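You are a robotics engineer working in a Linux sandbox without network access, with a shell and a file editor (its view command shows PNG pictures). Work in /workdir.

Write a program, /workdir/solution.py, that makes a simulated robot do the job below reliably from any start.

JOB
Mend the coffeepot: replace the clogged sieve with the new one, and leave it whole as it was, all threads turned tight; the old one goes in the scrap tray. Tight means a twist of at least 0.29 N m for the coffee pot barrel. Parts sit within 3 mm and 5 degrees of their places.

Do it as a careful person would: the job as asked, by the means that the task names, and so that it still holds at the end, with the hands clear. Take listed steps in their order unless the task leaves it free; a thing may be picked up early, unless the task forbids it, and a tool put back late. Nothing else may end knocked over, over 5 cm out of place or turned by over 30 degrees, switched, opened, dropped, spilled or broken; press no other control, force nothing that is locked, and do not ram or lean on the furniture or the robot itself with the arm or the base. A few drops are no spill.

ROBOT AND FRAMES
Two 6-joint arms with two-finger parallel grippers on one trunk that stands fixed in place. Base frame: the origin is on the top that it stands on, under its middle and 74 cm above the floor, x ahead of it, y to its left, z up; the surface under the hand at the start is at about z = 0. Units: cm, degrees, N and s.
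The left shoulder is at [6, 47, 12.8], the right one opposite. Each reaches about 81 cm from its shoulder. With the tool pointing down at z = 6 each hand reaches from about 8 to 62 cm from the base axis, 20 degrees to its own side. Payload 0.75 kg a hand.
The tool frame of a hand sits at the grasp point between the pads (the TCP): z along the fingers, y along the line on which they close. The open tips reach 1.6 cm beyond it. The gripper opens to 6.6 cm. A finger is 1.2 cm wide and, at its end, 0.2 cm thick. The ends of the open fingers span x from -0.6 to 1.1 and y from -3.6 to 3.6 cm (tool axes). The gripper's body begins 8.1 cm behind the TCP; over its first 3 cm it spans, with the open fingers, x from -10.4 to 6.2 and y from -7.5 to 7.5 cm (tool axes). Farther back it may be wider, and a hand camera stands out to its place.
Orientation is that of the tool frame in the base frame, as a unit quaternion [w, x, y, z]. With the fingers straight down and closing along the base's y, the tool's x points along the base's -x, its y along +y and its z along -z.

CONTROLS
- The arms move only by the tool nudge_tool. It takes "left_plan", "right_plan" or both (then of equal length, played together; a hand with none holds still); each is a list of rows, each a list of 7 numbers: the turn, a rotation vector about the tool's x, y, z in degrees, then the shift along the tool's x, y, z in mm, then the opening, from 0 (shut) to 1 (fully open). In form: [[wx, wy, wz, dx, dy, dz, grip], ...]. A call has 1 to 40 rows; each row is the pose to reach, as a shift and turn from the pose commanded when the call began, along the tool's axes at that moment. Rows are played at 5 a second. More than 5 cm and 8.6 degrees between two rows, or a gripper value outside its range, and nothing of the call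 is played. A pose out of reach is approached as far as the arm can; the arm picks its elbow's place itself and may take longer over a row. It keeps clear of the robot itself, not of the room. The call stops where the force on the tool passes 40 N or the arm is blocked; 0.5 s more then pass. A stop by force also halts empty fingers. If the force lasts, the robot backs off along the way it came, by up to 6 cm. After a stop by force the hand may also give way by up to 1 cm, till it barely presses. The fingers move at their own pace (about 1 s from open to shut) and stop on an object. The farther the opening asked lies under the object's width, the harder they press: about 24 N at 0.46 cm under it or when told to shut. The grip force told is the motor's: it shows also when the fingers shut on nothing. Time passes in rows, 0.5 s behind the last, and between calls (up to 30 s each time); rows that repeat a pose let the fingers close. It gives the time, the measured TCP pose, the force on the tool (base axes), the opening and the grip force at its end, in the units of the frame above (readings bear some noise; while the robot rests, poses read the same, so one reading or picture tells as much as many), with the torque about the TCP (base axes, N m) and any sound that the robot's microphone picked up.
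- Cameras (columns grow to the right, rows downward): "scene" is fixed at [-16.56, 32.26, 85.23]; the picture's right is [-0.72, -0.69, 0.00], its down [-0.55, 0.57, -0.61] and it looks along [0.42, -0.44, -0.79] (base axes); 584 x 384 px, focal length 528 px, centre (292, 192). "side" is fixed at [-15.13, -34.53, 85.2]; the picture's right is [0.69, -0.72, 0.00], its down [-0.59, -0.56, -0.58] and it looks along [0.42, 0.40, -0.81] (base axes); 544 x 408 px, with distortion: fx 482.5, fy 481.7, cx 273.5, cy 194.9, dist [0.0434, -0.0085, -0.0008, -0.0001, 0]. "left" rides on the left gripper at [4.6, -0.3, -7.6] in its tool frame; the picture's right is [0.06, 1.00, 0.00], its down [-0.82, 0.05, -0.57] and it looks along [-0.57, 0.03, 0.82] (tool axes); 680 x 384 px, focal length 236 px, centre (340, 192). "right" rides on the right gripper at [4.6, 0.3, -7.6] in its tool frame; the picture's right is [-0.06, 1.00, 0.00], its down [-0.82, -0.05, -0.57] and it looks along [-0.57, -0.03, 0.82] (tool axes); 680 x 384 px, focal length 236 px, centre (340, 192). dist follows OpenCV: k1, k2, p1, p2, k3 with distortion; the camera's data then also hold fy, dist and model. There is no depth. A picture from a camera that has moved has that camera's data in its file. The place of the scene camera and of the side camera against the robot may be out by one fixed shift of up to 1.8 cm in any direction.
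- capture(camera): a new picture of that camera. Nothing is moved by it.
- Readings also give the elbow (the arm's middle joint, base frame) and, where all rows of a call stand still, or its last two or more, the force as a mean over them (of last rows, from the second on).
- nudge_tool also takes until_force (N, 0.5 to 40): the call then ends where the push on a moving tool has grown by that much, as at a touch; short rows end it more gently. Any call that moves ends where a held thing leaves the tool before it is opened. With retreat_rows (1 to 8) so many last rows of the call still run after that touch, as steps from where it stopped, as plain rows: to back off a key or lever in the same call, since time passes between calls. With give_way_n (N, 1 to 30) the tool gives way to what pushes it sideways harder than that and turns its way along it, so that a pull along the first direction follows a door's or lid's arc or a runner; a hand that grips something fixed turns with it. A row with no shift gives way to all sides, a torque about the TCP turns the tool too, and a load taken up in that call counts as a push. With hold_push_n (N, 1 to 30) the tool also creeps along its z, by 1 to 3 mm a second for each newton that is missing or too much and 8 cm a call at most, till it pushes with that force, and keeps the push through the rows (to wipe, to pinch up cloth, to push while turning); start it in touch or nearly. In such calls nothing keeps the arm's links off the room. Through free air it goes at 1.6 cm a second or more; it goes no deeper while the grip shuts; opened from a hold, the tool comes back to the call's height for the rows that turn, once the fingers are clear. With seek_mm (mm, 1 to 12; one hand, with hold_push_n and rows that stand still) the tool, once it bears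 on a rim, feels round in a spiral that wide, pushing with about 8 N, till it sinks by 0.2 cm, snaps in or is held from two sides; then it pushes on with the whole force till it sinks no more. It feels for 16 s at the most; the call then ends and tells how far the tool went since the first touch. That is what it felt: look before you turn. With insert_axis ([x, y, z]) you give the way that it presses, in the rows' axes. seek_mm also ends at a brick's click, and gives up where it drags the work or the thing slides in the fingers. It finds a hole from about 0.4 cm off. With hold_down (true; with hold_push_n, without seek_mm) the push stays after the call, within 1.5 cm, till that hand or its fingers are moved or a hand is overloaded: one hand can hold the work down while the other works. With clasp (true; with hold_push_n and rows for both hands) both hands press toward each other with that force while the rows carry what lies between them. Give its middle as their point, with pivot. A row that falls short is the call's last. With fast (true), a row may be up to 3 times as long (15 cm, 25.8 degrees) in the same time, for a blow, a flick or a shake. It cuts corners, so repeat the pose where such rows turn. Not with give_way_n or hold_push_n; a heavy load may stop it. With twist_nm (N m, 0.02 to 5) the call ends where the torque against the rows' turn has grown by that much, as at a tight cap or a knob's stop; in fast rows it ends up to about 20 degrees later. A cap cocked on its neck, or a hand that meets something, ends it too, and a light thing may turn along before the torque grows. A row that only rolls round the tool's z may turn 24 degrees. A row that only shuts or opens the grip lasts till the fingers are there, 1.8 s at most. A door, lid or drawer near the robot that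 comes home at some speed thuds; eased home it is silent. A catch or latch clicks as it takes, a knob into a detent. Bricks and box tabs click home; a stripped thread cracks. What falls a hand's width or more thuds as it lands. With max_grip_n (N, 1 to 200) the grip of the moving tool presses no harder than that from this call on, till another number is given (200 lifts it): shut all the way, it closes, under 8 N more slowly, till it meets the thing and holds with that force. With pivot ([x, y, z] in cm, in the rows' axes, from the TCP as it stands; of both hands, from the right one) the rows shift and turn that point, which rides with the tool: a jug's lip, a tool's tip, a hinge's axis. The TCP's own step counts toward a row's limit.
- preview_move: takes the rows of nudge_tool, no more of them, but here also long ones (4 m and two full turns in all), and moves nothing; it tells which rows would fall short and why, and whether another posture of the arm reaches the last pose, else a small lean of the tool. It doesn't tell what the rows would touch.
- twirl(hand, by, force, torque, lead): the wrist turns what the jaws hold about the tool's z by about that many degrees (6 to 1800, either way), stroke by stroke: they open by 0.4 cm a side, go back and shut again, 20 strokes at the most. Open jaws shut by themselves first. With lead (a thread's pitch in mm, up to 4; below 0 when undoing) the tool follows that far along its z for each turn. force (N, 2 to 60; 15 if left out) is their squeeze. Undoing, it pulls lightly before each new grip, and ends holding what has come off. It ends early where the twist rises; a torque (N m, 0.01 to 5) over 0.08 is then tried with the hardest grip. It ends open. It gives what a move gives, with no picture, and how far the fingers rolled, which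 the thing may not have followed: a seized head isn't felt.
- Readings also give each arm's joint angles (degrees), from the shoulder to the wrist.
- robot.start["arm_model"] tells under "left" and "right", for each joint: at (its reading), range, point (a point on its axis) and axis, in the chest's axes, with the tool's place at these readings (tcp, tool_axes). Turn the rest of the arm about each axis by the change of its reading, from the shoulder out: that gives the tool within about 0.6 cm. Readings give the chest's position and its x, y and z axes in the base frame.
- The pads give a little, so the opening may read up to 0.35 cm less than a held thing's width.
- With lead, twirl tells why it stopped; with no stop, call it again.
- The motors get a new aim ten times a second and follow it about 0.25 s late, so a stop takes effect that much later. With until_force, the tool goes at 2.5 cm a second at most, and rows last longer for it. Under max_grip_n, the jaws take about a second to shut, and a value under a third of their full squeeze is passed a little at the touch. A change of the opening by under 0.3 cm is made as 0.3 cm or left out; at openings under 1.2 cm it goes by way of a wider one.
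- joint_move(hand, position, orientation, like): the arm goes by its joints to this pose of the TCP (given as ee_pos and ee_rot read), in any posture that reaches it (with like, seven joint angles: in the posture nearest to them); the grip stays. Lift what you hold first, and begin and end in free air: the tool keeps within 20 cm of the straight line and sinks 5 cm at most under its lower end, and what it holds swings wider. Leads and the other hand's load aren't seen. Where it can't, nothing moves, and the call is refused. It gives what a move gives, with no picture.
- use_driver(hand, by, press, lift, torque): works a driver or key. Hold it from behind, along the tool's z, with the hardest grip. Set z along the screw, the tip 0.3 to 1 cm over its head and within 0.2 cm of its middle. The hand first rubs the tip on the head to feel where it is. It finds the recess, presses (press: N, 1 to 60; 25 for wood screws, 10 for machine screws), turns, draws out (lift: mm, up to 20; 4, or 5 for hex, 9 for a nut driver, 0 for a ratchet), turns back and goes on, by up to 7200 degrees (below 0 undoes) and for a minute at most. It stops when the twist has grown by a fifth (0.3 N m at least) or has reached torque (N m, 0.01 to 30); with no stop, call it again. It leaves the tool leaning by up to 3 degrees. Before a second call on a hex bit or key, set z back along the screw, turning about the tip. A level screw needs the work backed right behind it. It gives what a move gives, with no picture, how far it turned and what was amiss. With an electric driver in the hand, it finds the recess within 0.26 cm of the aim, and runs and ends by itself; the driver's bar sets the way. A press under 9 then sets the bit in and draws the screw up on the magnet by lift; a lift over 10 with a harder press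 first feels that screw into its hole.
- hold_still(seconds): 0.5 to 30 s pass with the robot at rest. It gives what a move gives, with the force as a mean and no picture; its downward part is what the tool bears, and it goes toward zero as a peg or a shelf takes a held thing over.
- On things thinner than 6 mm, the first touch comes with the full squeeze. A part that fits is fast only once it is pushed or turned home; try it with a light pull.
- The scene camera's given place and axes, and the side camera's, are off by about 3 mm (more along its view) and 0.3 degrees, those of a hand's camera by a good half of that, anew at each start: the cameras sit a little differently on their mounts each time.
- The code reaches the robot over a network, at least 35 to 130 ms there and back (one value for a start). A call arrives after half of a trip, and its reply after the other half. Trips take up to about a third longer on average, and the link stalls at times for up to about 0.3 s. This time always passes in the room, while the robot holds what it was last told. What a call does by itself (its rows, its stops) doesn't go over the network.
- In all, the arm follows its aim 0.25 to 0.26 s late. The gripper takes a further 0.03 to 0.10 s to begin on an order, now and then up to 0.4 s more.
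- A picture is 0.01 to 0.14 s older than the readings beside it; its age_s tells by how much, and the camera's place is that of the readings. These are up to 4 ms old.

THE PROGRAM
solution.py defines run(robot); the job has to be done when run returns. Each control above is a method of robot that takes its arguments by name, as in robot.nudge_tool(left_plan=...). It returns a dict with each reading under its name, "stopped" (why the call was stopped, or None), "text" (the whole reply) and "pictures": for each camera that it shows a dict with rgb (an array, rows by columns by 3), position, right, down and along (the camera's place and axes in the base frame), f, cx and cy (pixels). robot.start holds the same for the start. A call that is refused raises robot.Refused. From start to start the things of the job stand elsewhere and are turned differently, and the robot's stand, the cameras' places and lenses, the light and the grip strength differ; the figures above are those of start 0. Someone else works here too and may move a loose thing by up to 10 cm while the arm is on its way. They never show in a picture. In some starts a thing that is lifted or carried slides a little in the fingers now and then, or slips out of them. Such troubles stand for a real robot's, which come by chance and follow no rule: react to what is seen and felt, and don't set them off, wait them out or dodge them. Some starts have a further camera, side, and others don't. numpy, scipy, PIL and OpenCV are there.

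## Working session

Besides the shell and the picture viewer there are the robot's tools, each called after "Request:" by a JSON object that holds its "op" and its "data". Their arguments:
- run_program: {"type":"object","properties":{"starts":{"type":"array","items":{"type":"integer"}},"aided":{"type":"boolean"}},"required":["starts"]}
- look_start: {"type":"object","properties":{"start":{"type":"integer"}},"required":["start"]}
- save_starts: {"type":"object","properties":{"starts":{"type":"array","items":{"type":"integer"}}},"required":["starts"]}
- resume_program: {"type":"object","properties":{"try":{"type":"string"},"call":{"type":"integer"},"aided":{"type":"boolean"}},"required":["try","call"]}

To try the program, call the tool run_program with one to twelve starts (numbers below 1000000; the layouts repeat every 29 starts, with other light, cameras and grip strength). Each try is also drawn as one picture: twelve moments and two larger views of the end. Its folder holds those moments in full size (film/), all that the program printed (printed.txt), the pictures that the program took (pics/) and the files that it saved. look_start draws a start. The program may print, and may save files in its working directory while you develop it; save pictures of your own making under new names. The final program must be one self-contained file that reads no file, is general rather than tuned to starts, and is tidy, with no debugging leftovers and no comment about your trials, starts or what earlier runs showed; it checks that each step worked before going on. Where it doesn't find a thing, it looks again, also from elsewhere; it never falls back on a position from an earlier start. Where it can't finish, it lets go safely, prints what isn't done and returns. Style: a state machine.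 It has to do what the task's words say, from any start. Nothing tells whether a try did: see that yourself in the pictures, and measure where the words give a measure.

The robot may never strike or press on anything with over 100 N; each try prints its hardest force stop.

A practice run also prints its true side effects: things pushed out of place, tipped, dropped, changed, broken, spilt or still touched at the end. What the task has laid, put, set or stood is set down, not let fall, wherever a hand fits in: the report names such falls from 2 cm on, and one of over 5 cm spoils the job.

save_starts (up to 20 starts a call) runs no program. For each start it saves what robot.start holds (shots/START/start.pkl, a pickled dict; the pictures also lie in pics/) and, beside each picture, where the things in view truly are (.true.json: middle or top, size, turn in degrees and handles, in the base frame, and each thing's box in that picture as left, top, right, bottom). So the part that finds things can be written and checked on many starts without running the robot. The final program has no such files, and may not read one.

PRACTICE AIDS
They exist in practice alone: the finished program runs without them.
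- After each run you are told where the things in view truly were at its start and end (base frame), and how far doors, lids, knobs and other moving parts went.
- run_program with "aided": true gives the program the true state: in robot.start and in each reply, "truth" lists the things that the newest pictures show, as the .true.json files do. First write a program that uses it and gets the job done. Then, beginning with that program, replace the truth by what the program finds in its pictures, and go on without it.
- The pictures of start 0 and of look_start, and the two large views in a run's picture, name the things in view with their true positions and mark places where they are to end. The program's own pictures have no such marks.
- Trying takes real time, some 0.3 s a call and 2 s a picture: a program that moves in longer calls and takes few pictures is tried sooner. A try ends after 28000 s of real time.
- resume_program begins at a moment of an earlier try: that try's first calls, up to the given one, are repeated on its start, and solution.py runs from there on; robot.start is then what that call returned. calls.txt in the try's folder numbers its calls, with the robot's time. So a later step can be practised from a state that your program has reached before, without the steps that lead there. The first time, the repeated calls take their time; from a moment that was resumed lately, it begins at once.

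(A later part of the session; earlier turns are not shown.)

```bash
cd /workdir && sed -n 421,900p src/40_job.py; cat dev/log.py dev/main.py; cat mk sm o
```

```text
        if not self.handle_held:
            self.hold_handle()
        self.grasp_in_pot(self.barrel)
        return self.barrel.held().at(self.barrel.grip) + UP * (self.barrel.seat - self.seat_of(self.barrel))

    def turn_barrel(self, by, pace, **options):
        """Screws the barrel in by so many degrees, or out. Tells of a stop."""
        arm, before = self.left, self.left.q[5]
        try:
            return arm.roll(before - by, -PITCH * by / 360, pace, **options)
        finally:
            self.engaged += before - arm.q[5]

    def regrip_barrel(self, angle, top):
        arm = self.left
        arm.ease()
        arm.grip(OPEN)
        arm.roll(angle)
        arm.settle(top - UP * (self.barrel.seat - self.seat_of(self.barrel)), swing(arm.R[:, 2], -UP) @ arm.R, 0.15, 0.25)
        arm.grip(0.0)
        if abs(arm.width - self.barrel.width) > 0.3:
            raise Trouble("the fingers did not get the barrel again")

    def unscrew(self):
        """Turns the barrel out with a light pull, till it rises and the jug stays down."""
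        arm, top = self.left, self.grasp_thread()
        for _ in range(6):
            self.turn_barrel(-min(STROKE - arm.q[5], self.engaged + 90), 8)
            if self.engaged < -40:
                before = arm.p
                arm.go(top + UP * 2.3, step=0.5)
                feet = grid(self.pot + UP, [0.6, 0.6, 2.0], [0.06, 0.06, 0.4])
                if feet[rate(arm.look(), JUG, feet, UP, 0.6, 64).argmax()][2] < 1.0:
                    self.engaged = 0.0
                    return
                arm.go(before, step=0.4)
                self.engaged = 100.0
            self.regrip_barrel(-STROKE, top)
        raise Trouble("the barrel does not come off")

    def pull_tight(self):
        """Turns on in small steps. Tells whether the twist came up."""
        arm, twists = self.left, []
        while len(twists) < 14 and arm.q[5] > -172:
            arm.steer([arm.aim - [0, 0, 0, 0, 0, 1.5]] * 4)
            twists.append(arm.twist)
            if arm.twist > TIGHT or len(twists) > 6 and arm.twist < 0.2:
                break
        return max(twists, default=0.0) > 0.8 * TIGHT

    # -------- the states

    def survey(self):
        self.handle = 2.0 * self.get_bearings(self.right).argmax()
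        self.find_tray()
        self.get_bearings(self.left)
        self.home = (self.pot, self.handle)

    def fetch_pot(self):
        if gap(self.pot, WORK_SPOT) > 2.5 or abs(wrap(self.handle - WORK_HANDLE)) > 25:
            self.carry_pot(WORK_SPOT, WORK_HANDLE + np.clip(wrap(self.handle - WORK_HANDLE), -15, 15))
        self.search_part(self.new, np.array([27, 22, 0.0]))

    def take_off(self, part):
        if part.place is Place.UNKNOWN:
            raise Trouble("lost")
        if part.place is Place.POT:
            if part is self.old:
                self.find_tray()
            part.spot = self.tray + UP * TRAY_FLOOR if part is self.old else self.free_spot(part)
            if part is self.barrel:
                self.unscrew()
            else:
                self.grasp_in_pot(part)
            self.lift_out(part)
        if part.place is Place.HAND:
            self.set_down(part)
        part.arm.look()

    def put_in(self, part):
        if part.place is Place.UNKNOWN:
            raise Trouble("lost")
        if part.place is Place.TABLE:
            self.grasp_on_table(part)
        if part.place is Place.HAND:
            self.insert(part)
            self.let_go(part, Place.POT)
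        self.approach_pot(part.arm, part.seat + part.grip, 6)

    def tighten(self):
        arm, top = self.left, self.grasp_thread()
        while self.engaged < THREAD + 400:
            if arm.q[5] < 15 - STROKE:
                self.regrip_barrel(STROKE, top)
            room, brisk = arm.q[5] + STROKE, THREAD - 70 - self.engaged
            by, pace = (min(room, brisk), 8) if brisk > 10 else (min(room, 78), 2)
            if self.turn_barrel(by, pace, twist_nm=0.15) and self.pull_tight():
                break
        else:
            raise Trouble("the barrel does not get tight")
        self.engaged = THREAD
        self.let_go(self.barrel, Place.POT)
        self.rest(self.right)

    def return_pot(self):
        if gap(self.pot, self.home[0]) > 1.5 or abs(wrap(self.handle - self.home[1])) > 12:
            self.carry_pot(*self.home)
        self.approach_pot(self.left, 16, 9)
        self.rest(self.left)

    def recover(self):
        """Notes what has left the fingers, and takes empty hands clear of the work."""
        for part in self.parts:
            if part.place is Place.HAND and part.arm.width < part.width - 0.5:
                part.place = Place.UNKNOWN
        for arm in (self.left, self.right):
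            loaded = any(part.place is Place.HAND and part.arm is arm for part in self.parts)
            if arm is self.right and self.handle_held:
                continue
            if not loaded and arm.p[2] < CRUISE - 2:
                arm.ease()
                if arm.opening < 1:
                    arm.grip(min(OPEN, arm.width + 2))
                arm.go(arm.p - arm.R[:, 2] * 5, step=1.0)

    def step(self, state):
        """Carries out a state and returns the next one."""
        action, *arguments = {
            State.SURVEY: [self.survey],
            State.FETCH_POT: [self.fetch_pot],
            State.LID_OFF: [self.take_off, self.lid],
            State.TAMPER_OUT: [self.take_off, self.tamper],
            State.BARREL_OFF: [self.take_off, self.barrel],
            State.SCRAP_SIEVE: [self.take_off, self.old],
            State.SIEVE_IN: [self.put_in, self.new],
            State.BARREL_ON: [self.put_in, self.barrel],
            State.TIGHTEN: [self.tighten],
            State.TAMPER_IN: [self.put_in, self.tamper],
            State.LID_ON: [self.put_in, self.lid],
            State.RETURN_POT: [self.return_pot],
        }[state]
        return action(*arguments) or ORDER[ORDER.index(state) + 1]


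def run(robot):
    job, state = Job(robot), State.SURVEY
    tries = dict.fromkeys(State, 0)
    while state is not State.DONE:
        tries[state] += 1
        try:
            if tries[state] > 1:
                job.recover()
            state = job.step(state)
        except (Trouble, robot.Refused) as trouble:
            print(f"While trying to {state.value}: {trouble}.")
            if tries[state] >= TRIES:
                print("Not done:", "; ".join(left.value for left in ORDER[ORDER.index(state):-1]))
                return

# ======== dev logging
import pickle, base64, traceback
np.set_printoptions(precision=2,suppress=True,linewidth=250)
OUT=open('out.txt','w');LOG=[];NCALL=[0]
def say(*a): print(*a,file=OUT,flush=True)
SHORT={'coffee pot jug':'jug','coffee pot barrel':'bar','coffee pot lid':'lid','new sieve':'new','clogged sieve':'old'}
def tru(o):
    return ' '.join('%s%s y%d t%d'%(SHORT.get(t['name'],'tam'),t['centre'],t['yaw'],t['tilt']) for t in o.get('truth',[]) if t['name'] in SHORT or 'tamper' in t['name']).replace(', ',',')
class Spy:
    def __init__(s,robot):
        s.r=robot;s.Refused=robot.Refused;s.start=dict(robot.start);s.start.setdefault('arm_model',MODEL);s.truth={}
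    def __getattr__(s,n):
        def f(**k):
            NCALL[0]+=1
            o=getattr(s.r,n)(**k);s.last=o
            if n=='capture': s.truth.update({t['name']:t for t in o.get('truth',[])})
            return o
        return f
_call=Arm.call
def call(s,control,**k):
    o=_call(s,control,**k)
    if control!='hold_still':
        extra=[l for l in o['text'].split('\n') if not l.startswith(('left_','right_','chest','time_s','left joints','right joints','stopped'))]
        import sys
        f=sys._getframe(1);names=[]
        while f and len(names)<6: names.append(f.f_code.co_name);f=f.f_back
        tag='<'.join([n for n in names if n not in('nudge','play','steer','call','step','run','work')][:2])
        opts={a:b for a,b in k.items() if not a.endswith('_plan') and a!='hand'}
        say(NCALL[0],s.side[0],tag,'%.0fs'%o['time_s'],s.p,'z',(s.R[:2,2]*57.3).round(1),'q7 %.0f'%s.q[5],'F',s.force,'Tz',o[s.side+'_wrist_torque'][2],'w',s.width,o[s.side+'_grip_force'],opts or '',o['stopped'] or '',extra or '')
    return o
Arm.call=call
_look=Arm.look
def look(s):
    v=_look(s);v.n=NCALL[0]
    LOG.append(dict(kind='pic',n=v.n,side=s.side,p=s.p,R=s.R,q=s.q,offsets=s.offsets,w=s.width,origin=v.origin,axes=v.axes,f=v.f,truth=s.robot.last.get('truth'),rgb=cv2.imencode('.png',v.rgb)[1],fits=[]))
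    v.entry=LOG[-1]
    say(v.n,'PIC',s.side[0],tru(s.robot.last));return v
Arm.look=look
def name_of(shape): return next((k for k,x in globals().items() if x is shape),{8:'WHOLE_POT',4:'OPEN_POT'}.get(len(getattr(shape,'rings',[])),type(shape).__name__))
_locate=locate
def locate(view,shape,foot,axis=UP,**k):
    r=_locate(view,shape,foot,axis,**k)
    say('    fit',name_of(shape),r.foot,'ax',(r.axis[:2]*57.3).round(1),'top',r.at(shape.pivot),'sc %.2f'%r.score,'d',r.at(shape.pivot)-foot-axis*shape.pivot,k.get('reach',''))
    if hasattr(view,'entry'): view.entry['fits'].append((name_of(shape),foot,axis,k,r.foot,r.axis,r.score,np.packbits(view.free)))
    return r
_learn=Arm.learn
def learn(s,*a):
    r=_learn(s,*a);say('    dq',s.offsets,'->',r.foot,(r.axis[:2]*57.3).round(1));return r
Arm.learn=learn
def save(): pickle.dump(LOG,open('log.pkl','wb'))
MODEL={'left': {'at': [49.91, 7.99, 0.0, 66.22, 0.04, 106.51, 49.89], 'range': [[-175.0, 175.0], [-104.0, 70.0], [0.0, 0.0], [2.0, 178.0], [-175.0, 175.0], [-105.0, 126.0], [-175.0, 175.0]], 'point': [[6.0, 47.0, -4.8], [6.0, 47.0, 0.0], [6.0, 47.0, 0.0], [12.48, 39.3, 28.89], [24.88, 24.58, 34.33], [31.07, 17.21, 37.05], [30.98, 17.31, 26.58]], 'axis': [[0.0, 0.0, -1.0], [0.765, 0.644, 0.0], [0.0, 0.0, 0.0], [0.765, 0.644, 0.0], [-0.6197, 0.7362, -0.2721], [0.7652, 0.6438, -0.0007], [0.0086, -0.0092, 0.9999]], 'slides': [False, False, False, False, False, False, False], 'tcp': [30.91, 17.4, 17.08], 'tool_axes': [[-1.0, -0.0002, 0.0078], [-0.0002, 1.0, 0.0092], [-0.0078, 0.0092, -0.9999]]}, 'right': {'at': [61.46, 33.62, 0.0, 25.66, 0.01, 121.49, 61.4], 'range': [[-175.0, 175.0], [-104.0, 70.0], [0.0, 0.0], [2.0, 178.0], [-175.0, 175.0], [-105.0, 126.0], [-175.0, 175.0]], 'point': [[6.0, -47.0, -4.8], [6.0, -47.0, 0.0], [6.0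, -47.0, 0.0], [16.3, -28.05, 21.69], [24.52, -12.95, 31.9], [28.63, -5.39, 37.01], [28.56, -5.52, 26.54]], 'axis': [[0.0, 0.0, 1.0], [-0.8785, 0.4777, 0.0], [0.0, 0.0, 0.0], [-0.8785, 0.4777, 0.0], [0.4107, 0.7552, 0.5108], [-0.8785, 0.4777, 0.0001], [-0.0065, -0.0117, -0.9999]], 'slides': [False, False, False, False, False, False, False], 'tcp': [28.5, -5.63, 17.04], 'tool_axes': [[-1.0, -0.0003, 0.0057], [-0.0004, 0.9999, -0.0117], [-0.0057, -0.0117, -0.9999]]}}
def traced(name):
    f=getattr(Job,name)
    def g(s,*a,**k):
        say('==',name,[getattr(x,'name',getattr(x,'side',x if isinstance(x,(float,np.ndarray)) and np.size(x)<4 else '')) for x in a],'call',NCALL[0],'engaged %.0f'%s.engaged)
        r=f(s,*a,**k)
        if name in('free_spot','sight_past'): say('   ->',r)
        if name in('survey','hold_handle','find_tray'): say('   -> pot',s.pot,'handle',wrap(s.handle),'tray',s.tray)
        if name=='measure_held': say('   -> in hand',a[0].in_hand.foot,(a[0].in_hand.axis[:2]*57.3).round(1))
        return r
    setattr(Job,name,g)
for n in 'survey fetch_pot take_off unscrew tighten pull_tight put_in hold_handle release_handle return_pot free_spot find_tray carry_pot insert sight_past set_down measure_held search_part search_pot'.split(): traced(n)
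_step=Job.step;TROUBLES=[]
def step(s,state):
    say('#### STATE',state.name,'call',NCALL[0])
    try: return _step(s,state)
    except Exception as e:
        say('!!!!',state.name,'call',NCALL[0],repr(e));TROUBLES.append('%s@%d: %s'%(state.name,NCALL[0],str(e)[:70]))
        for c in('scene',s.left.side): s.left.robot.capture(camera=c);say('!!!! truth',tru(s.left.robot.last))
        raise
Job.step=step
_run=run
def run(robot):
    import builtins
    spy=Spy(robot);_print=builtins.print
    globals()['print']=lambda *a,**k:_print(*a,file=OUT,flush=True)
    try: _run(spy)
    except Exception as e: say(traceback.format_exc());TROUBLES.append('CRASH '+repr(e))
    finally:
        save();say('TROUBLES',TROUBLES);pickle.dump(spy.truth,open('truth.pkl','wb'))
#!/bin/bash
# mk [dev files]: builds solution.py from src/ plus the given dev files
cd /workdir; cat src/*.py > solution.py; for f in "$@"; do cat dev/$f.py >> solution.py; done; python3 -m py_compile solution.py
#!/bin/bash
# sm RUN: one summary per start
for d in /workdir/runs/$1*/; do echo "$(basename $d) last=$(grep '^#### STATE' $d/out.txt | tail -1 | cut -d' ' -f3) $(grep -c '^Not done' $d/out.txt | sed 's/1/NOTDONE/;s/0//') Tz=$(grep 'l pull_tight' $d/out.txt | tail -1 | sed 's/.*Tz \([-0-9.]*\) w [0-9.]* \([0-9.]*\).*/\1 grip \2/') $(grep '== pull_tight' $d/out.txt | sed 's/.*engaged//' | tr -d '\n') $(grep '^TROUBLES' $d/out.txt | cut -c10-${W:-500})"; done
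#!/bin/bash
# o run [sed script] [things to drop]
S="${2:-}"; for t in $3; do S="$S; s/ $t\[[^]]*\] y[-0-9]* t[0-9]*//"; done
grep -v '^\(left_\|right_\|chest\|time_s\)' /workdir/runs/$1*/out.txt | sed "$S" | cut -c1-${W:-250}
```

```bash
cd /workdir && W=220 ./o 031_start6 '' | grep -n 'STATE\|!!!!\|==' | head -80
```

```text
1:#### STATE SURVEY call 0
2:== survey [] call 0 engaged 720
3:== search_pot ['right'] call 2 engaged 720
28:== find_tray [] call 21 engaged 720
35:== search_pot ['left'] call 30 engaged 720
63:#### STATE FETCH_POT call 51
64:== fetch_pot [] call 51 engaged 720
65:== carry_pot [array([22.5,  2. ,  0. ]), np.float64(-90.0)] call 51 engaged 720
80:== search_part ['new sieve', array([27., 22.,  0.])] call 65 engaged 720
88:#### STATE LID_OFF call 72
89:== take_off ['lid'] call 72 engaged 720
90:== free_spot ['lid'] call 72 engaged 720
111:== set_down ['lid'] call 91 engaged 720
115:== measure_held ['lid', ''] call 95 engaged 720
127:#### STATE TAMPER_OUT call 105
128:== take_off ['tamper'] call 105 engaged 720
129:== free_spot ['tamper'] call 105 engaged 720
152:== set_down ['tamper'] call 126 engaged 720
156:== measure_held ['tamper', ''] call 130 engaged 720
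168:#### STATE BARREL_OFF call 140
169:== take_off ['barrel'] call 140 engaged 720
170:== free_spot ['barrel'] call 140 engaged 720
175:== unscrew [] call 144 engaged 720
176:== hold_handle [] call 144 engaged 720
223:== set_down ['barrel'] call 189 engaged 0
229:== measure_held ['barrel', ''] call 195 engaged 0
241:#### STATE SCRAP_SIEVE call 205
242:== take_off ['clogged sieve'] call 205 engaged 0
243:== find_tray [] call 205 engaged 0
246:== release_handle [] call 207 engaged 0
277:!!!! SCRAP_SIEVE call 236 Trouble('the fingers did not get the clogged sieve')
278:!!!! truth jug[18.7,3.3,4.8] y-95 t0 new[35.2,20.0,2.4] y-84 t0 lid[25.2,19.0,3.1] y-73 t0 bar[31.8,35.2,3.1] y-147 t0 old[19.5,4.9,9.3] y-21 t113
279:!!!! truth jug[18.7,3.3,4.8] y-95 t0 new[35.2,20.0,2.4] y-84 t0 tam[12.4,16.0,4.0] y-95 t0 lid[25.2,19.0,3.1] y-73 t0 bar[31.8,35.2,3.1] y-147 t0 old[19.5,4.9,9.3] y-21 t113
283:#### STATE SCRAP_SIEVE call 240
284:== take_off ['clogged sieve'] call 240 engaged 0
285:== find_tray [] call 240 engaged 0
314:!!!! SCRAP_SIEVE call 269 Trouble('the fingers did not get the clogged sieve')
315:!!!! truth jug[19.2,4.2,4.8] y-89 t0 new[35.2,20.0,2.4] y-84 t0 tam[12.4,16.0,4.0] y-95 t0 lid[25.2,19.0,3.1] y-73 t0 bar[31.8,35.2,3.1] y-147 t0 old[19.6,5.9,9.3] y-9 t114
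316:!!!! truth jug[19.2,4.2,4.8] y-89 t0 new[35.2,20.0,2.4] y-84 t0 tam[12.4,16.0,4.0] y-95 t0 lid[25.2,19.0,3.1] y-73 t0 bar[31.8,35.2,3.1] y-147 t0 old[19.6,5.9,9.3] y-9 t114
320:#### STATE SCRAP_SIEVE call 273
321:== take_off ['clogged sieve'] call 273 engaged 0
322:== find_tray [] call 273 engaged 0
346:!!!! SCRAP_SIEVE call 297 Trouble('the fingers did not get the clogged sieve')
347:!!!! truth jug[19.4,4.9,4.8] y-89 t0 new[35.2,20.0,2.4] y-84 t0 tam[12.4,16.0,4.0] y-95 t0 lid[25.2,19.0,3.1] y-73 t0 bar[31.8,35.2,3.1] y-147 t0 old[19.8,6.6,9.3] y-8 t114
348:!!!! truth jug[19.4,4.9,4.8] y-89 t0 new[35.2,20.0,2.4] y-84 t0 tam[12.4,16.0,4.0] y-95 t0 lid[25.2,19.0,3.1] y-73 t0 bar[31.8,35.2,3.1] y-147 t0 old[19.8,6.6,9.3] y-8 t114
```

```bash
cd /workdir && W=220 ./o 031_start5 '' | awk '/STATE BARREL_OFF/{f=1} f' | head -70; cat tools/lg.py
```

```text
#### STATE BARREL_OFF call 145
== take_off ['barrel'] call 145 engaged 720
== free_spot ['barrel'] call 145 engaged 720
146 l go<pass_over 189s [15.73 16.92 29.59] z [ 0.2 -0.2] q7 -2 F [-2.1  6.5 -6.8] Tz 0.0 w 3.74 0.1   
147 l go<pass_over 191s [25.95 24.64 30.02] z [-0.4  0.3] q7 -2 F [-5.   5.2 -7.2] Tz 0.06 w 3.74 0.2   
149 PIC l jug[21.8,1.4,4.8] y-121 t0 new[37.4,22.2,2.3] y31 t16 tam[14.9,17.1,4.0] y-123 t0 lid[25.8,18.0,3.1] y-105 t0 bar[22.0,1.7,11.7] y-121 t0
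   -> [24.8 27.8  0.8]
== unscrew [] call 149 engaged 720
== hold_handle [] call 149 engaged 720
150 l go<pass_over 193s [20.21 27.15 26.23] z [ 0.4 -0.3] q7 -2 F [ 4.4 -5.4  4.4] Tz -0.03 w 3.74 0.1   
151 r go<pass_over 196s [18.3  -5.73 21.47] z [16.4 27.3] q7 25 F [-0.6 -9.5 -2.5] Tz -0.05 w 6.6 0.1   
153 PIC r jug[21.8,1.4,4.8] y-121 t0 new[37.4,22.2,2.3] y31 t16 tam[14.9,17.1,4.0] y-123 t0 lid[25.8,18.0,3.1] y-105 t0 bar[22.0,1.7,11.7] y-121 t0
    fit OPEN_POT [21.12  1.57 -0.38] ax [0.4 0.8] top [21.23  1.76 14.41] sc 0.59 d [-1.61 -0.33 -0.39] 3.0
154 r go<hold_handle 204s [26.89  0.43 15.99] z [-44.    4.4] q7 -97 F [-0.7 -0.2  0.9] Tz -0.26 w 6.6 0.0  stopped in row 25 (right hand): the force on the tool passed its limit at 48 N (the readings are from after the 
!!!! BARREL_OFF call 154 Trouble('the right arm was stopped: stopped in row 25 (right hand): the force on the tool passed its limit at 48 N (the readings are from after the stop); the commanded pose is now the measured o
!!!! truth jug[22.7,0.0,5.7] y-119 t16 new[37.4,22.2,2.3] y31 t16 tam[14.9,17.1,4.0] y-123 t0 lid[25.8,18.0,3.1] y-105 t0 bar[23.8,-1.3,12.4] y-119 t16
!!!! truth jug[22.6,0.0,5.7] y-119 t16 new[37.4,22.2,2.3] y31 t16 tam[14.9,17.1,4.0] y-123 t0 lid[25.8,18.0,3.1] y-105 t0 bar[23.8,-1.4,12.4] y-119 t16
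While trying to unscrew the barrel: the right arm was stopped: stopped in row 25 (right hand): the force on the tool passed its limit at 48 N (the readings are from after the stop); the commanded pose is now the measured
157 r ease<recover 205s [26.69  0.36 16.18] z [-44.5   4.1] q7 -96 F [-5.5 -5.5  1.3] Tz -0.26 w 6.6 0.0   ['stops so far: 1, the hardest at 48 N']
158 r go<recover 206s [29.14 -1.13 17.32] z [-43.3   6.8] q7 -100 F [-3.1 -3.  -2.8] Tz 0.05 w 6.6 0.1   ['stops so far: 1, the hardest at 48 N']
#### STATE BARREL_OFF call 158
== take_off ['barrel'] call 158 engaged 720
== free_spot ['barrel'] call 158 engaged 720
159 r go<pass_over 208s [28.62 -1.22 21.36] z [-42.3   9.5] q7 -94 F [-1.9 -0.6 -5.2] Tz -0.55 w 6.6 0.1   ['stops so far: 1, the hardest at 48 N']
160 r go<pass_over 213s [ 19.5  -28.72  24.58] z [1.2 1.4] q7 -3 F [5.4 6.3 3.8] Tz 0.01 w 6.6 0.0   ['stops so far: 1, the hardest at 48 N']
161 l go<pass_over 214s [20.35 26.86 29.37] z [-0.1  0.4] q7 -2 F [-2.9  4.5 -6.2] Tz 0.04 w 3.74 0.0   ['stops so far: 1, the hardest at 48 N']
162 l go<pass_over 215s [25.9  24.78 29.95] z [-0.5  0.1] q7 -2 F [-4.8  4.9 -6.6] Tz 0.01 w 3.74 0.0   ['stops so far: 1, the hardest at 48 N']
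164 PIC l jug[21.5,1.9,4.8] y-117 t0 new[37.4,22.2,2.3] y31 t16 tam[14.9,17.1,4.0] y-123 t0 lid[25.8,18.0,3.1] y-105 t0 bar[21.6,2.1,11.7] y-117 t0
   -> [24.8 27.8  0.8]
== unscrew [] call 164 engaged 720
== hold_handle [] call 164 engaged 720
165 l go<pass_over 218s [20.1  27.16 26.43] z [ 0.6 -0.5] q7 -2 F [ 5.9 -4.8  5.1] Tz -0.06 w 3.74 0.0   ['stops so far: 1, the hardest at 48 N']
166 r go<pass_over 223s [29.56 -2.85 24.21] z [-36.8  10.4] q7 -71 F [-20.9 -10.7 -15. ] Tz -4.29 w 6.6 0.0   ['right hand out of reach, approached as far as the arm can: row 20 (row 20: joint 5 at its end (1 is at the s
167 r go<pass_over 227s [22.98 -0.49 12.74] z [-38.3  -6.2] q7 -147 F [1.6 0.8 8.5] Tz 0.14 w 6.6 0.1   ['stops so far: 1, the hardest at 48 N']
169 PIC r jug[21.8,2.1,5.0] y-117 t3 new[37.4,22.2,2.3] y31 t16 tam[14.9,17.1,4.0] y-123 t0 lid[25.8,18.0,3.1] y-105 t0 bar[22.2,2.6,11.9] y-117 t3
    fit OPEN_POT [21.17  2.2  -0.06] ax [1.1 1.6] top [21.47  2.61 14.73] sc 0.47 d [ 0.23  0.85 -0.07] 3.0
170 r go<hold_handle 231s [21.13 -2.36 12.7 ] z [-43.   -6.5] q7 -148 F [ -9.2 -16.   -2. ] Tz -0.16 w 6.6 0.0  stopped in row 4 (right hand): the force on the tool passed its limit at 44 N (the readings are from after t
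!!!! BARREL_OFF call 170 Trouble('the right arm was stopped: stopped in row 4 (right hand): the force on the tool passed its limit at 44 N (the readings are from after the stop); the commanded pose is now the measured on
!!!! truth jug[21.2,0.6,4.8] y-119 t0 new[37.4,22.2,2.3] y31 t16 tam[14.9,17.1,4.0] y-123 t0 lid[25.8,18.0,3.1] y-105 t0 bar[21.4,0.8,11.7] y-119 t0
!!!! truth jug[21.2,0.6,4.8] y-119 t0 new[37.4,22.2,2.3] y31 t16 tam[14.9,17.1,4.0] y-123 t0 lid[25.8,18.0,3.1] y-105 t0 bar[21.4,0.8,11.7] y-119 t0
While trying to unscrew the barrel: the right arm was stopped: stopped in row 4 (right hand): the force on the tool passed its limit at 44 N (the readings are from after the stop); the commanded pose is now the measured 
173 r ease<recover 232s [21.15 -2.35 12.68] z [-42.8  -6.6] q7 -148 F [-3.2 -6.4  0.1] Tz 0.01 w 6.6 0.0   ['stops so far: 2, the hardest at 48 N']
174 r go<recover 234s [25.1   1.05 14.84] z [-41.9   0.6] q7 -135 F [-11.4  -7.4  -2.9] Tz -2.53 w 6.6 0.0   ['stops so far: 2, the hardest at 48 N']
#### STATE BARREL_OFF call 174
== take_off ['barrel'] call 174 engaged 720
== free_spot ['barrel'] call 174 engaged 720
175 r go<pass_over 234s [25.05  0.75 14.33] z [-42.4  -0.8] q7 -132 F [-0.7  3.  -4. ] Tz -1.36 w 6.6 0.0   ['right hand out of reach, approached as far as the arm can: row 1 (row 1: joint 5 at its end (1 is at the shoul
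176 r roll<pass_over 237s [25.15  0.93 15.45] z [-41.6   1. ] q7 -3 F [-12.5  -8.5  -4.8] Tz -2.53 w 6.6 0.1   ['stops so far: 2, the hardest at 48 N']
177 r go<pass_over 238s [24.72  0.43 20.06] z [-40.1   3.6] q7 2 F [ 4.6 11.2 -4.2] Tz -1.38 w 6.6 0.0   ['stops so far: 2, the hardest at 48 N']
178 r go<pass_over 242s [ 20.45 -28.12  27.64] z [ 0.1 -0.4] q7 -5 F [4.5 5.9 5. ] Tz 0.03 w 6.6 0.1   ['stops so far: 2, the hardest at 48 N']
179 l go<pass_over 243s [20.12 27.06 29.41] z [0.1 0.2] q7 -2 F [-3.6  4.7 -5.7] Tz 0.05 w 3.74 0.0   ['stops so far: 2, the hardest at 48 N']
180 l go<pass_over 244s [25.92 24.77 30.06] z [-0.2 -0.1] q7 -2 F [-5.2  4.7 -6.8] Tz 0.03 w 3.74 0.0   ['stops so far: 2, the hardest at 48 N']
182 PIC l jug[21.6,0.8,4.8] y-117 t0 new[37.4,22.2,2.3] y31 t16 tam[14.9,17.1,4.0] y-123 t0 lid[25.8,18.0,3.1] y-105 t0 bar[21.7,1.0,11.7] y-117 t0
   -> [24.8 27.8  0.8]
== unscrew [] call 182 engaged 720
== hold_handle [] call 182 engaged 720
183 l go<pass_over 247s [19.97 27.08 26.28] z [ 0.2 -0.2] q7 -1 F [ 4.3 -5.3  4.9] Tz -0.02 w 3.74 0.1   ['stops so far: 2, the hardest at 48 N']
184 r go<pass_over 250s [11.6  -4.75 20.57] z [19.9 22.9] q7 58 F [  0.9 -10.1  -3.2] Tz -0.12 w 6.6 0.1   ['stops so far: 2, the hardest at 48 N']
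186 PIC r jug[21.6,0.8,4.8] y-117 t0 new[37.4,22.2,2.3] y31 t16 tam[14.9,17.1,4.0] y-123 t0 lid[25.8,18.0,3.1] y-105 t0 bar[21.7,1.0,11.7] y-117 t0
    fit OPEN_POT [20.93  0.91 -0.39] ax [0.7 0.8] top [21.1   1.11 14.41] sc 0.65 d [-0.36 -1.49 -0.39] 3.0
187 r go<hold_handle 258s [30.26  0.96 11.8 ] z [-46.1  11.2] q7 -92 F [-0.3 -1.6  0.5] Tz 0.2 w 6.6 0.0   ['right hand out of reach, approached as far as the arm can: row 24 (row 24: joint 2 at its end (1 is at the shou
188 r grip<hold_handle 259s [30.28  1.04 10.47] z [-46.5  10.9] q7 -93 F [ 1.6 -0.2 -5.3] Tz 0.24 w 3.6 0.0   ['stops so far: 2, the hardest at 48 N']
189 r go<settle 262s [28.75  0.21 18.65] z [-44.5  11.6] q7 -116 F [ -8.4 -10.7  -8.9] Tz 0.29 w 3.6 0.0   ['stops so far: 2, the hardest at 48 N']
190 r trim<settle 270s [24.97  0.54 10.55] z [-38.7  -5.4] q7 -131 F [6.1 8.2 3.6] Tz 0.19 w 3.6 0.1  stopped in row 32 (right hand): the arm was blocked; the commanded pose is now the measured one ['right hand out of re
!!!! BARREL_OFF call 190 Trouble('the right arm was stopped: stopped in row 32 (right hand): the arm was blocked; the commanded pose is now the measured one')
!!!! truth jug[24.7,-4.5,4.2] y-81 t98 new[37.4,22.2,2.3] y31 t16 tam[14.9,17.1,4.0] y-123 t0 lid[25.8,18.0,3.1] y-105 t0 bar[31.4,-2.7,3.4] y-81 t98
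!!!! truth jug[24.7,-4.5,4.2] y-81 t98 new[37.4,22.2,2.3] y31 t16 tam[14.9,17.1,4.0] y-123 t0 lid[25.8,18.0,3.1] y-105 t0 bar[31.4,-2.7,3.4] y-81 t98
While trying to unscrew the barrel: the right arm was stopped: stopped in row 32 (right hand): the arm was blocked; the commanded pose is now the measured one.
Not done: unscrew the barrel; put the clogged sieve in the scrap tray; put the new sieve in; set the barrel on; turn the barrel tight; put the tamper in; put the lid on; stand the pot back in its place
TROUBLES ['BARREL_OFF@154: the right arm was stopped: stopped in row 25 (right hand): the force o', 'BARREL_OFF@170: the right arm was stopped: stopped in row 4 (right hand): the force on', 'BARREL_OFF@190: the right arm
from vis import *
def load_log(run):
    d=glob.glob(f'/workdir/runs/{run}*/log.pkl')[0];return {e['n']:e for e in pickle.load(open(d,'rb'))}
FINGER = np.array([[0.9, 0, 1.6], [-0.15, 0, 1.6], [-1.2, 0, -4.5], [2.0, 0, -4.5], [2.0, 3.2, -4.5], [-1.2, 7, -4.5]])
def view_at(e):
    v=View(dict(rgb=cv2.imdecode(e['rgb'],1),f=e['f'],cx=340,cy=192),e['origin'],e['axes'])
    for side in (-1, 1): v.hide(e['p'] + ((FINGER + [0, e['w'] / 2, 0]) * [1, side, 1]) @ e['R'].T)
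    return v
def bright(rgb,g=.7): return ((rgb/255)**g*255).astype(np.uint8)
def fits(e,size=330):
    v=view_at(e);out=[]
    for name,foot,axis,k,rf,ra,sc,free in e['fits']:
        if name not in globals() or not isinstance(globals()[name],Turned): continue
        v.free=np.unpackbits(free)[:v.free.size].reshape(v.free.shape)
        out.append(draw(v,globals()[name],Sighting(rf,ra,sc),size,f"{e['n']} {name}"))
    return out
if __name__=='__main__':
    L=load_log(sys.argv[2]);ns=[int(a) for a in sys.argv[3:]]
    if sys.argv[1]=='raw':
        ims=[]
        for n in ns:
            im=bright(view_at(L[n]).rgb).copy();cv2.putText(im,str(n),(5,20),0,.7,(255,255,0));ims.append(im)
        show(ims,cols=2)
    else: show([im for n in ns or L for im in fits(L[n],330 if ns else 220)],cols=4 if ns else 6)
```

```bash
cd /workdir && W=220 ./o 031_start6 '' 'new tam lid' | sed -n 176,280p
```

```text
== hold_handle [] call 144 engaged 720
145 l go<pass_over 199s [20.09 27.06 26.  ] z [0.2 0.1] q7 -0 F [ 4.  -5.5  5.4] Tz -0.02 w 3.82 0.2   
146 r go<pass_over 202s [22.23 -7.13 21.47] z [-0.6 32. ] q7 -41 F [-3.8 -7.6 -2.7] Tz 0.09 w 6.6 0.0   
148 PIC r jug[21.1,1.2,4.8] y-89 t0 bar[21.1,1.5,11.7] y-89 t0
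    fit OPEN_POT [21.77  1.05 -0.33] ax [0.2 0.9] top [21.82  1.28 14.47] sc 0.50 d [-0.71 -0.56 -0.33] 3.0
149 r go<hold_handle 205s [ 21.72 -11.9   10.1 ] z [-0.2 48.6] q7 -132 F [-0.5  1.4  3.8] Tz -0.16 w 6.6 0.0   
150 r grip<hold_handle 207s [ 21.74 -11.92  10.06] z [-0.  48.8] q7 -133 F [-0.6  1.   3.6] Tz -0.15 w 3.59 0.1   
151 r go<settle 208s [22.03 -9.15  8.62] z [ 0.3 49. ] q7 -139 F [-3.6 -6.3  2.3] Tz 0.22 w 3.59 0.1   
153 PIC r jug[21.1,1.2,4.8] y-89 t0 bar[21.1,1.5,11.7] y-89 t0
    fit Handle [21.97  0.57 -1.02] ax [-0. -0.] top [21.97  0.57 -1.02] sc 0.65 d [ 0.14 -0.71 -1.02] 1.2
154 r go<settle 211s [21.92 -6.47  5.36] z [-0.  48.6] q7 -148 F [-3.5 -5.3  4.3] Tz -0.12 w 3.59 0.0   
155 r grip<hold_handle 212s [21.9  -6.37  5.4 ] z [ 0.1 48.6] q7 -149 F [-2.  -5.1  1.9] Tz 0.14 w 1.12 33.2   
   -> pot [21.82  1.28  0.  ] handle -90.0 tray [ 27.8 -23.8   0. ]
156 l go<pass_over 216s [21.7   1.21 22.2 ] z [-0.5  0.7] q7 -0 F [-4.1 13.8 -7.3] Tz -0.01 w 3.82 0.0   
157 l go<pass_over 217s [21.97  1.13 20.74] z [-0.2  0.6] q7 -0 F [  6.1 -16.7   5.5] Tz -0.05 w 3.82 0.1   
159 PIC l jug[21.1,1.3,4.8] y-89 t0 bar[21.1,1.6,11.7] y-89 t0 old[21.1,1.6,9.9] y-89 t0
    fit OPEN_POT [22.47  1.67 -0.16] ax [0.1 0.7] top [22.5   1.85 14.64] sc 0.71 d [ 0.68  0.57 -0.16] 3.0
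    dq [ 0.02  0.48 -0.37 -2.66 -2.07  0.45] -> [22.49  1.76 -0.13] [0.1 0.6]
160 l grip<close_on 220s [22.03  1.21 20.81] z [-0.   0.5] q7 -0 F [  5.2 -16.2   5.3] Tz 0.02 w 6.6 0.0   
161 l go<settle 221s [22.63  1.83 17.74] z [-0.   0.1] q7 -1 F [  5.8 -15.6   2.6] Tz 0.01 w 6.6 0.0   
163 PIC l jug[21.1,1.3,4.8] y-89 t0 bar[21.1,1.6,11.7] y-89 t0 old[21.1,1.6,9.9] y-89 t0
    fit OPEN_POT [22.46  1.8  -0.17] ax [0.3 0.5] top [22.54  1.93 14.63] sc 0.74 d [ 0.03  0.02 -0.17] 1.0
164 l trim<settle 224s [22.5   1.92 16.93] z [-0. -0.] q7 -1 F [  6.1 -14.9   2.6] Tz -0.04 w 6.6 0.0   
165 l trim<descend 225s [22.46  1.76 16.58] z [ 0.1 -0.5] q7 -1 F [  5.  -12.2   2.9] Tz -0.06 w 6.6 0.0   
166 l trim<descend 226s [22.52  1.86 15.93] z [ 0.1 -0.4] q7 -1 F [  4.2 -13.8   2.6] Tz 0.02 w 6.6 0.1   
167 l trim<descend 227s [22.49  1.97 15.29] z [ 0.1 -0.3] q7 -1 F [  4.4 -14.4   1.7] Tz -0.03 w 6.6 0.1   
168 l trim<descend 228s [22.55  1.9  14.87] z [ 0.2 -0.6] q7 -1 F [  4.  -12.8   3.2] Tz -0.02 w 6.6 0.1   
169 l trim<descend 229s [22.55  1.91 14.19] z [ 0.3 -0.8] q7 -1 F [  4.4 -12.6   2.1] Tz 0.01 w 6.6 0.0   
170 l trim<settle 230s [22.41  1.91 13.73] z [ 0. -1.] q7 -1 F [  4.1 -13.5   1.6] Tz -0.01 w 6.6 0.1   
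171 l ease<close_on 230s [22.4   1.87 13.7 ] z [-0.1 -1.1] q7 -1 F [ 1.5 -4.6 -1.3] Tz 0.0 w 6.6 0.2   
172 l grip<close_on 232s [22.45  1.96 13.72] z [ 0.1 -1. ] q7 -1 F [ 2.7 -5.7  0.2] Tz 0.01 w 5.9 32.8   
173 l roll<turn_barrel 237s [22.35  1.81 14.21] z [ 0.2 -1.1] q7 160 F [-0.7  2.5 -8.5] Tz -0.06 w 5.9 32.7   
174 l ease<regrip_barrel 238s [22.35  1.79 14.13] z [ 0.1 -1.1] q7 160 F [ 1.9 -4.7 -4.5] Tz -0.01 w 5.9 33.0   
175 l grip<regrip_barrel 239s [22.35  1.82 14.15] z [ 0.1 -1.1] q7 160 F [-0.6  1.1 -4.9] Tz 0.05 w 6.6 0.0   
176 l roll<regrip_barrel 244s [22.36  1.79 14.25] z [ 0.2 -1.2] q7 -159 F [ 0.6  1.2 -2.9] Tz 0.0 w 6.6 0.1   
177 l trim<settle 246s [22.49  1.83 14.  ] z [ 0.3 -0.1] q7 -160 F [-4.6 12.1 -4.3] Tz 0.01 w 6.6 0.1   
178 l grip<regrip_barrel 247s [22.43  1.8  13.98] z [0.2 0.1] q7 -160 F [-4.8 11.3 -0.1] Tz -0.03 w 5.82 32.5   
179 l roll<turn_barrel 255s [22.25  1.75 14.29] z [-0.1  0.1] q7 159 F [ -2.1   2.3 -12.3] Tz -0.03 w 5.8 33.0   
180 l ease<regrip_barrel 256s [22.23  1.78 14.32] z [-0.   0.2] q7 160 F [-0.1  1.8 -6.8] Tz 0.0 w 5.8 32.9   
181 l grip<regrip_barrel 257s [22.24  1.76 14.35] z [-0.   0.1] q7 160 F [ 0.   0.6 -2.8] Tz -0.03 w 6.6 0.0   
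182 l roll<regrip_barrel 263s [22.16  1.74 14.39] z [-0.1 -0. ] q7 -159 F [  4.4 -11.2   2.9] Tz -0.02 w 6.6 0.0   
183 l trim<settle 263s [22.38  1.82 14.39] z [-0.1 -0. ] q7 -160 F [ 2.5 -8.3  1. ] Tz 0.04 w 6.6 0.1   
184 l grip<regrip_barrel 265s [22.48  1.88 14.39] z [-0.1 -0. ] q7 -160 F [  4.1 -12.    4.7] Tz -0.07 w 5.8 32.1   
185 l roll<turn_barrel 274s [22.4   1.9  14.69] z [-0.  -0.1] q7 160 F [-0.5  2.3 -5.9] Tz 0.02 w 5.8 33.1   
186 l go<unscrew 276s [22.46  1.89 16.67] z [-0.1  0.1] q7 160 F [-0.6  1.5 -6. ] Tz 0.02 w 5.8 32.9   
188 PIC l jug[21.0,1.3,4.8] y-89 t0 bar[21.1,1.5,14.4] y-33 t0 old[21.0,1.5,9.9] y-89 t0
189 l go<lift_out 279s [22.53  1.84 18.37] z [-0.2  0.2] q7 160 F [-3.9 13.1 -5.2] Tz 0.04 w 5.8 33.0   
== set_down ['barrel'] call 189 engaged 0
190 l go<pass_over 280s [22.57  1.84 18.36] z [-0.1  0.3] q7 160 F [-4.1 13.4 -6.2] Tz 0.01 w 5.8 32.8   
191 l roll<pass_over 282s [22.6   1.88 18.2 ] z [-0.3  0.4] q7 0 F [-3.4  7.8 -2.9] Tz 0.01 w 5.8 32.4   
192 l go<pass_over 287s [32.46 35.84 18.07] z [ 0.5 -1.4] q7 -2 F [ 8.9 -4.2  1.7] Tz -0.01 w 5.8 32.9   
193 l go<pass_over 288s [32.72 35.95  8.33] z [ 0.2 -0.6] q7 -1 F [ 0.3 -0.3  4.2] Tz 0.0 w 5.8 33.0   
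195 PIC l jug[21.0,1.3,4.8] y-89 t0 bar[32.0,35.2,5.3] y-146 t7
== measure_held ['barrel', ''] call 195 engaged 0
    fit LONE_BARREL [33.28 35.66  2.27] ax [-6.   3.4] top [32.63 36.02  8.42] sc 0.45 d [-0.21  0.15 -0.7 ] 0.7
   -> in hand [-0.56 -0.01  5.95] [6.4 0.4]
196 l go<set_down 291s [33.09 35.6   7.12] z [-5.2  2.7] q7 -0 F [-6.7  4.  -2.2] Tz 0.03 w 5.8 33.2   
197 l trim<descend 292s [32.96 35.74  6.8 ] z [-6.2  3.4] q7 0 F [-7.3  3.  -2. ] Tz 0.02 w 5.8 32.5   
198 l trim<descend 293s [32.75 35.76  6.4 ] z [-6.3  3.2] q7 0 F [ 0.2 -0.5  3.4] Tz -0.04 w 5.8 32.7   
199 l trim<descend 294s [32.83 35.72  6.02] z [-5.8  2.8] q7 0 F [ 0.8  0.4 10.8] Tz -0.11 w 5.8 32.9   
200 l trim<descend 294s [32.85 35.72  6.02] z [-5.7  2.7] q7 -0 F [-3.3  2.2 16.7] Tz -0.09 w 5.8 33.5   
201 l ease<let_go 295s [32.86 35.72  6.01] z [-5.7  2.8] q7 -0 F [-2.2  2.3 -0.1] Tz 0.06 w 5.8 33.2   
202 l grip<let_go 297s [32.86 35.7   6.01] z [-5.7  2.7] q7 -0 F [ 0.  -0.1  1. ] Tz 0.0 w 6.6 0.1   
203 l go<let_go 299s [33.53 35.44 10.56] z [-5.   2.2] q7 -0 F [ 1.  -0.3 -6. ] Tz 0.06 w 6.6 0.1   
205 PIC l jug[21.0,1.3,4.8] y-89 t0 bar[31.8,35.2,3.1] y-147 t0
#### STATE SCRAP_SIEVE call 205
== take_off ['clogged sieve'] call 205 engaged 0
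== find_tray [] call 205 engaged 0
206 l go<pass_over 302s [33.52 35.48 22.77] z [-5.3  2.3] q7 -0 F [ 1.8 -0.9 -5. ] Tz 0.03 w 6.6 0.1   
207 l go<pass_over 304s [19.78 27.08 26.25] z [ 0.4 -0.1] q7 0 F [ 0.8 -2.1 -5.8] Tz -0.03 w 6.6 0.1   
== release_handle [] call 207 engaged 0
208 r grip<release_handle 306s [21.86 -6.25  5.3 ] z [-0.1 48.6] q7 -149 F [-1.7 -1.1  0.6] Tz -0.01 w 3.59 0.1   
209 r go<release_handle 308s [ 21.79 -12.12   9.19] z [ 0.2 48.7] q7 -137 F [ 4.7  7.8 -3.8] Tz -0.21 w 3.59 0.1   
210 r go<release_handle 310s [ 22.01 -12.06  17.29] z [ 0.2 48.9] q7 -103 F [-0.2  1.7 -6.3] Tz -0.26 w 3.59 0.0   
211 r grip<release_handle 311s [ 22.04 -12.03  17.41] z [ 0.3 48.9] q7 -103 F [ 0.8  2.5 -4.3] Tz -0.1 w 6.58 0.0   
212 r go<pass_over 312s [ 21.91 -12.2   22.27] z [-0.2 48.9] q7 -86 F [ 0.4  1.8 -5.2] Tz -0.26 w 6.58 0.1   
213 r roll<pass_over 314s [ 21.82 -12.28  22.51] z [-0.2 48.9] q7 0 F [-0.5  1.9 -3.6] Tz -0.21 w 6.58 0.1   
214 r go<pass_over 315s [ 21.75 -12.38  23.88] z [-0.3 48.8] q7 4 F [ 0.9  1.5 -5.3] Tz -0.26 w 6.58 0.0   
215 r go<pass_over 319s [ 30.24 -21.77  23.76] z [-0.5 -0.3] q7 -2 F [-4.9 -7.1 -4.8] Tz -0.01 w 6.58 0.1   
217 PIC r jug[21.0,1.3,4.8] y-89 t0 bar[31.8,35.2,3.1] y-147 t0
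   -> pot [22.54  1.93  0.  ] handle -90.0 tray [ 28.  -23.8   0. ]
218 r go<pass_over 323s [22.7   1.99 22.6 ] z [ 0.4 -0.6] q7 -2 F [ -5.2 -16.5  -8.6] Tz -0.07 w 6.58 0.1   
219 r go<pass_over 325s [22.5   1.9  18.11] z [ 0.  -0.4] q7 -2 F [ 3.5 15.9  3. ] Tz -0.05 w 6.58 0.1   
221 PIC r jug[21.0,1.3,4.8] y-89 t0 bar[31.8,35.2,3.1] y-147 t0 old[21.8,2.9,9.5] y-7 t105
    fit JUG [21.46  1.4  -0.27] ax [ 2.1 -1.3] top [21.81  1.19  9.23] sc 0.67 d [-0.74 -0.74 -0.27] 3.0
    dq [-0.    0.26 -0.15 -1.9  -0.6   1.81] -> [21.45  1.32 -0.19] [ 2.  -1.3]
222 r grip<close_on 327s [22.47  1.8  18.13] z [-0.1 -0.3] q7 -2 F [ 6.  18.1  5. ] Tz -0.04 w 2.99 0.0   
223 r go<settle 329s [21.75  1.5  14.01] z [-0.1 -0.4] q7 -2 F [ 5.2 16.4  2.9] Tz -0.01 w 2.99 0.1   
225 PIC r jug[21.0,1.3,4.8] y-89 t0 bar[31.8,35.2,3.1] y-147 t0 old[21.8,2.9,9.5] y-7 t105
    fit JUG [21.62  1.25 -0.2 ] ax [ 1.  -0.6] top [21.79  1.15  9.3 ] sc 0.57 d [-0.01  0.04 -0.2 ] 1.0
226 r trim<descend 332s [21.76  1.45 13.93] z [0.3 1. ] q7 -1 F [ 3.7 13.4  7.8] Tz 0.02 w 2.99 0.0   
227 r trim<descend 333s [21.81  1.45 13.9 ] z [0.4 1.4] q7 -2 F [-1.6  0.2  9. ] Tz -0.04 w 2.99 0.2   
228 r trim<descend 334s [22.3   1.44 12.29] z [ 0.1 -0.3] q7 -2 F [-1.2 -7.2 -0.2] Tz 0.01 w 2.99 0.5   
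229 r trim<descend 336s [21.75  1.53 11.25] z [-0.  -0.4] q7 -2 F [2.4 3.1 5. ] Tz 0.05 w 2.99 0.3   
230 r trim<settle 337s [21.74  1.49 10.97] z [-0.1 -0.5] q7 -2 F [ 1.7  7.1 13.2] Tz 0.04 w 2.99 0.1   
231 r trim<settle 338s [21.73  1.48 10.96] z [-0.3 -0.2] q7 -2 F [0.8 4.1 9.5] Tz 0.01 w 2.99 0.1   
232 r trim<settle 338s [21.76  1.48 10.97] z [-0.4 -0.2] q7 -2 F [-2.8 -2.5  5.9] Tz 0.0 w 2.99 0.1   
233 r ease<close_on 339s [21.77  1.48 11.06] z [-0.5 -0.2] q7 -1 F [0.8 0.6 3.5] Tz 0.04 w 2.99 0.1   
234 r grip<close_on 341s [21.87  1.47 10.99] z [-0.4 -0.1] q7 -2 F [0.7 3.7 3.1] Tz -0.03 w 0.0 25.7   
235 r grip<close_on 342s [21.82  1.48 11.  ] z [-0.6 -0.1] q7 -2 F [-2.1 -7.7 -2.4] Tz -0.03 w 2.99 0.1   
236 r go<close_on 343s [21.94  1.55 14.21] z [-0.2  0.1] q7 -2 F [-0.8 -0.3 -5.5] Tz -0.03 w 2.99 0.1   
!!!! SCRAP_SIEVE call 236 Trouble('the fingers did not get the clogged sieve')
!!!! truth jug[18.7,3.3,4.8] y-95 t0 bar[31.8,35.2,3.1] y-147 t0 old[19.5,4.9,9.3] y-21 t113
!!!! truth jug[18.7,3.3,4.8] y-95 t0 bar[31.8,35.2,3.1] y-147 t0 old[19.5,4.9,9.3] y-21 t113
While trying to put the clogged sieve in the scrap tray: the fingers did not get the clogged sieve.
```

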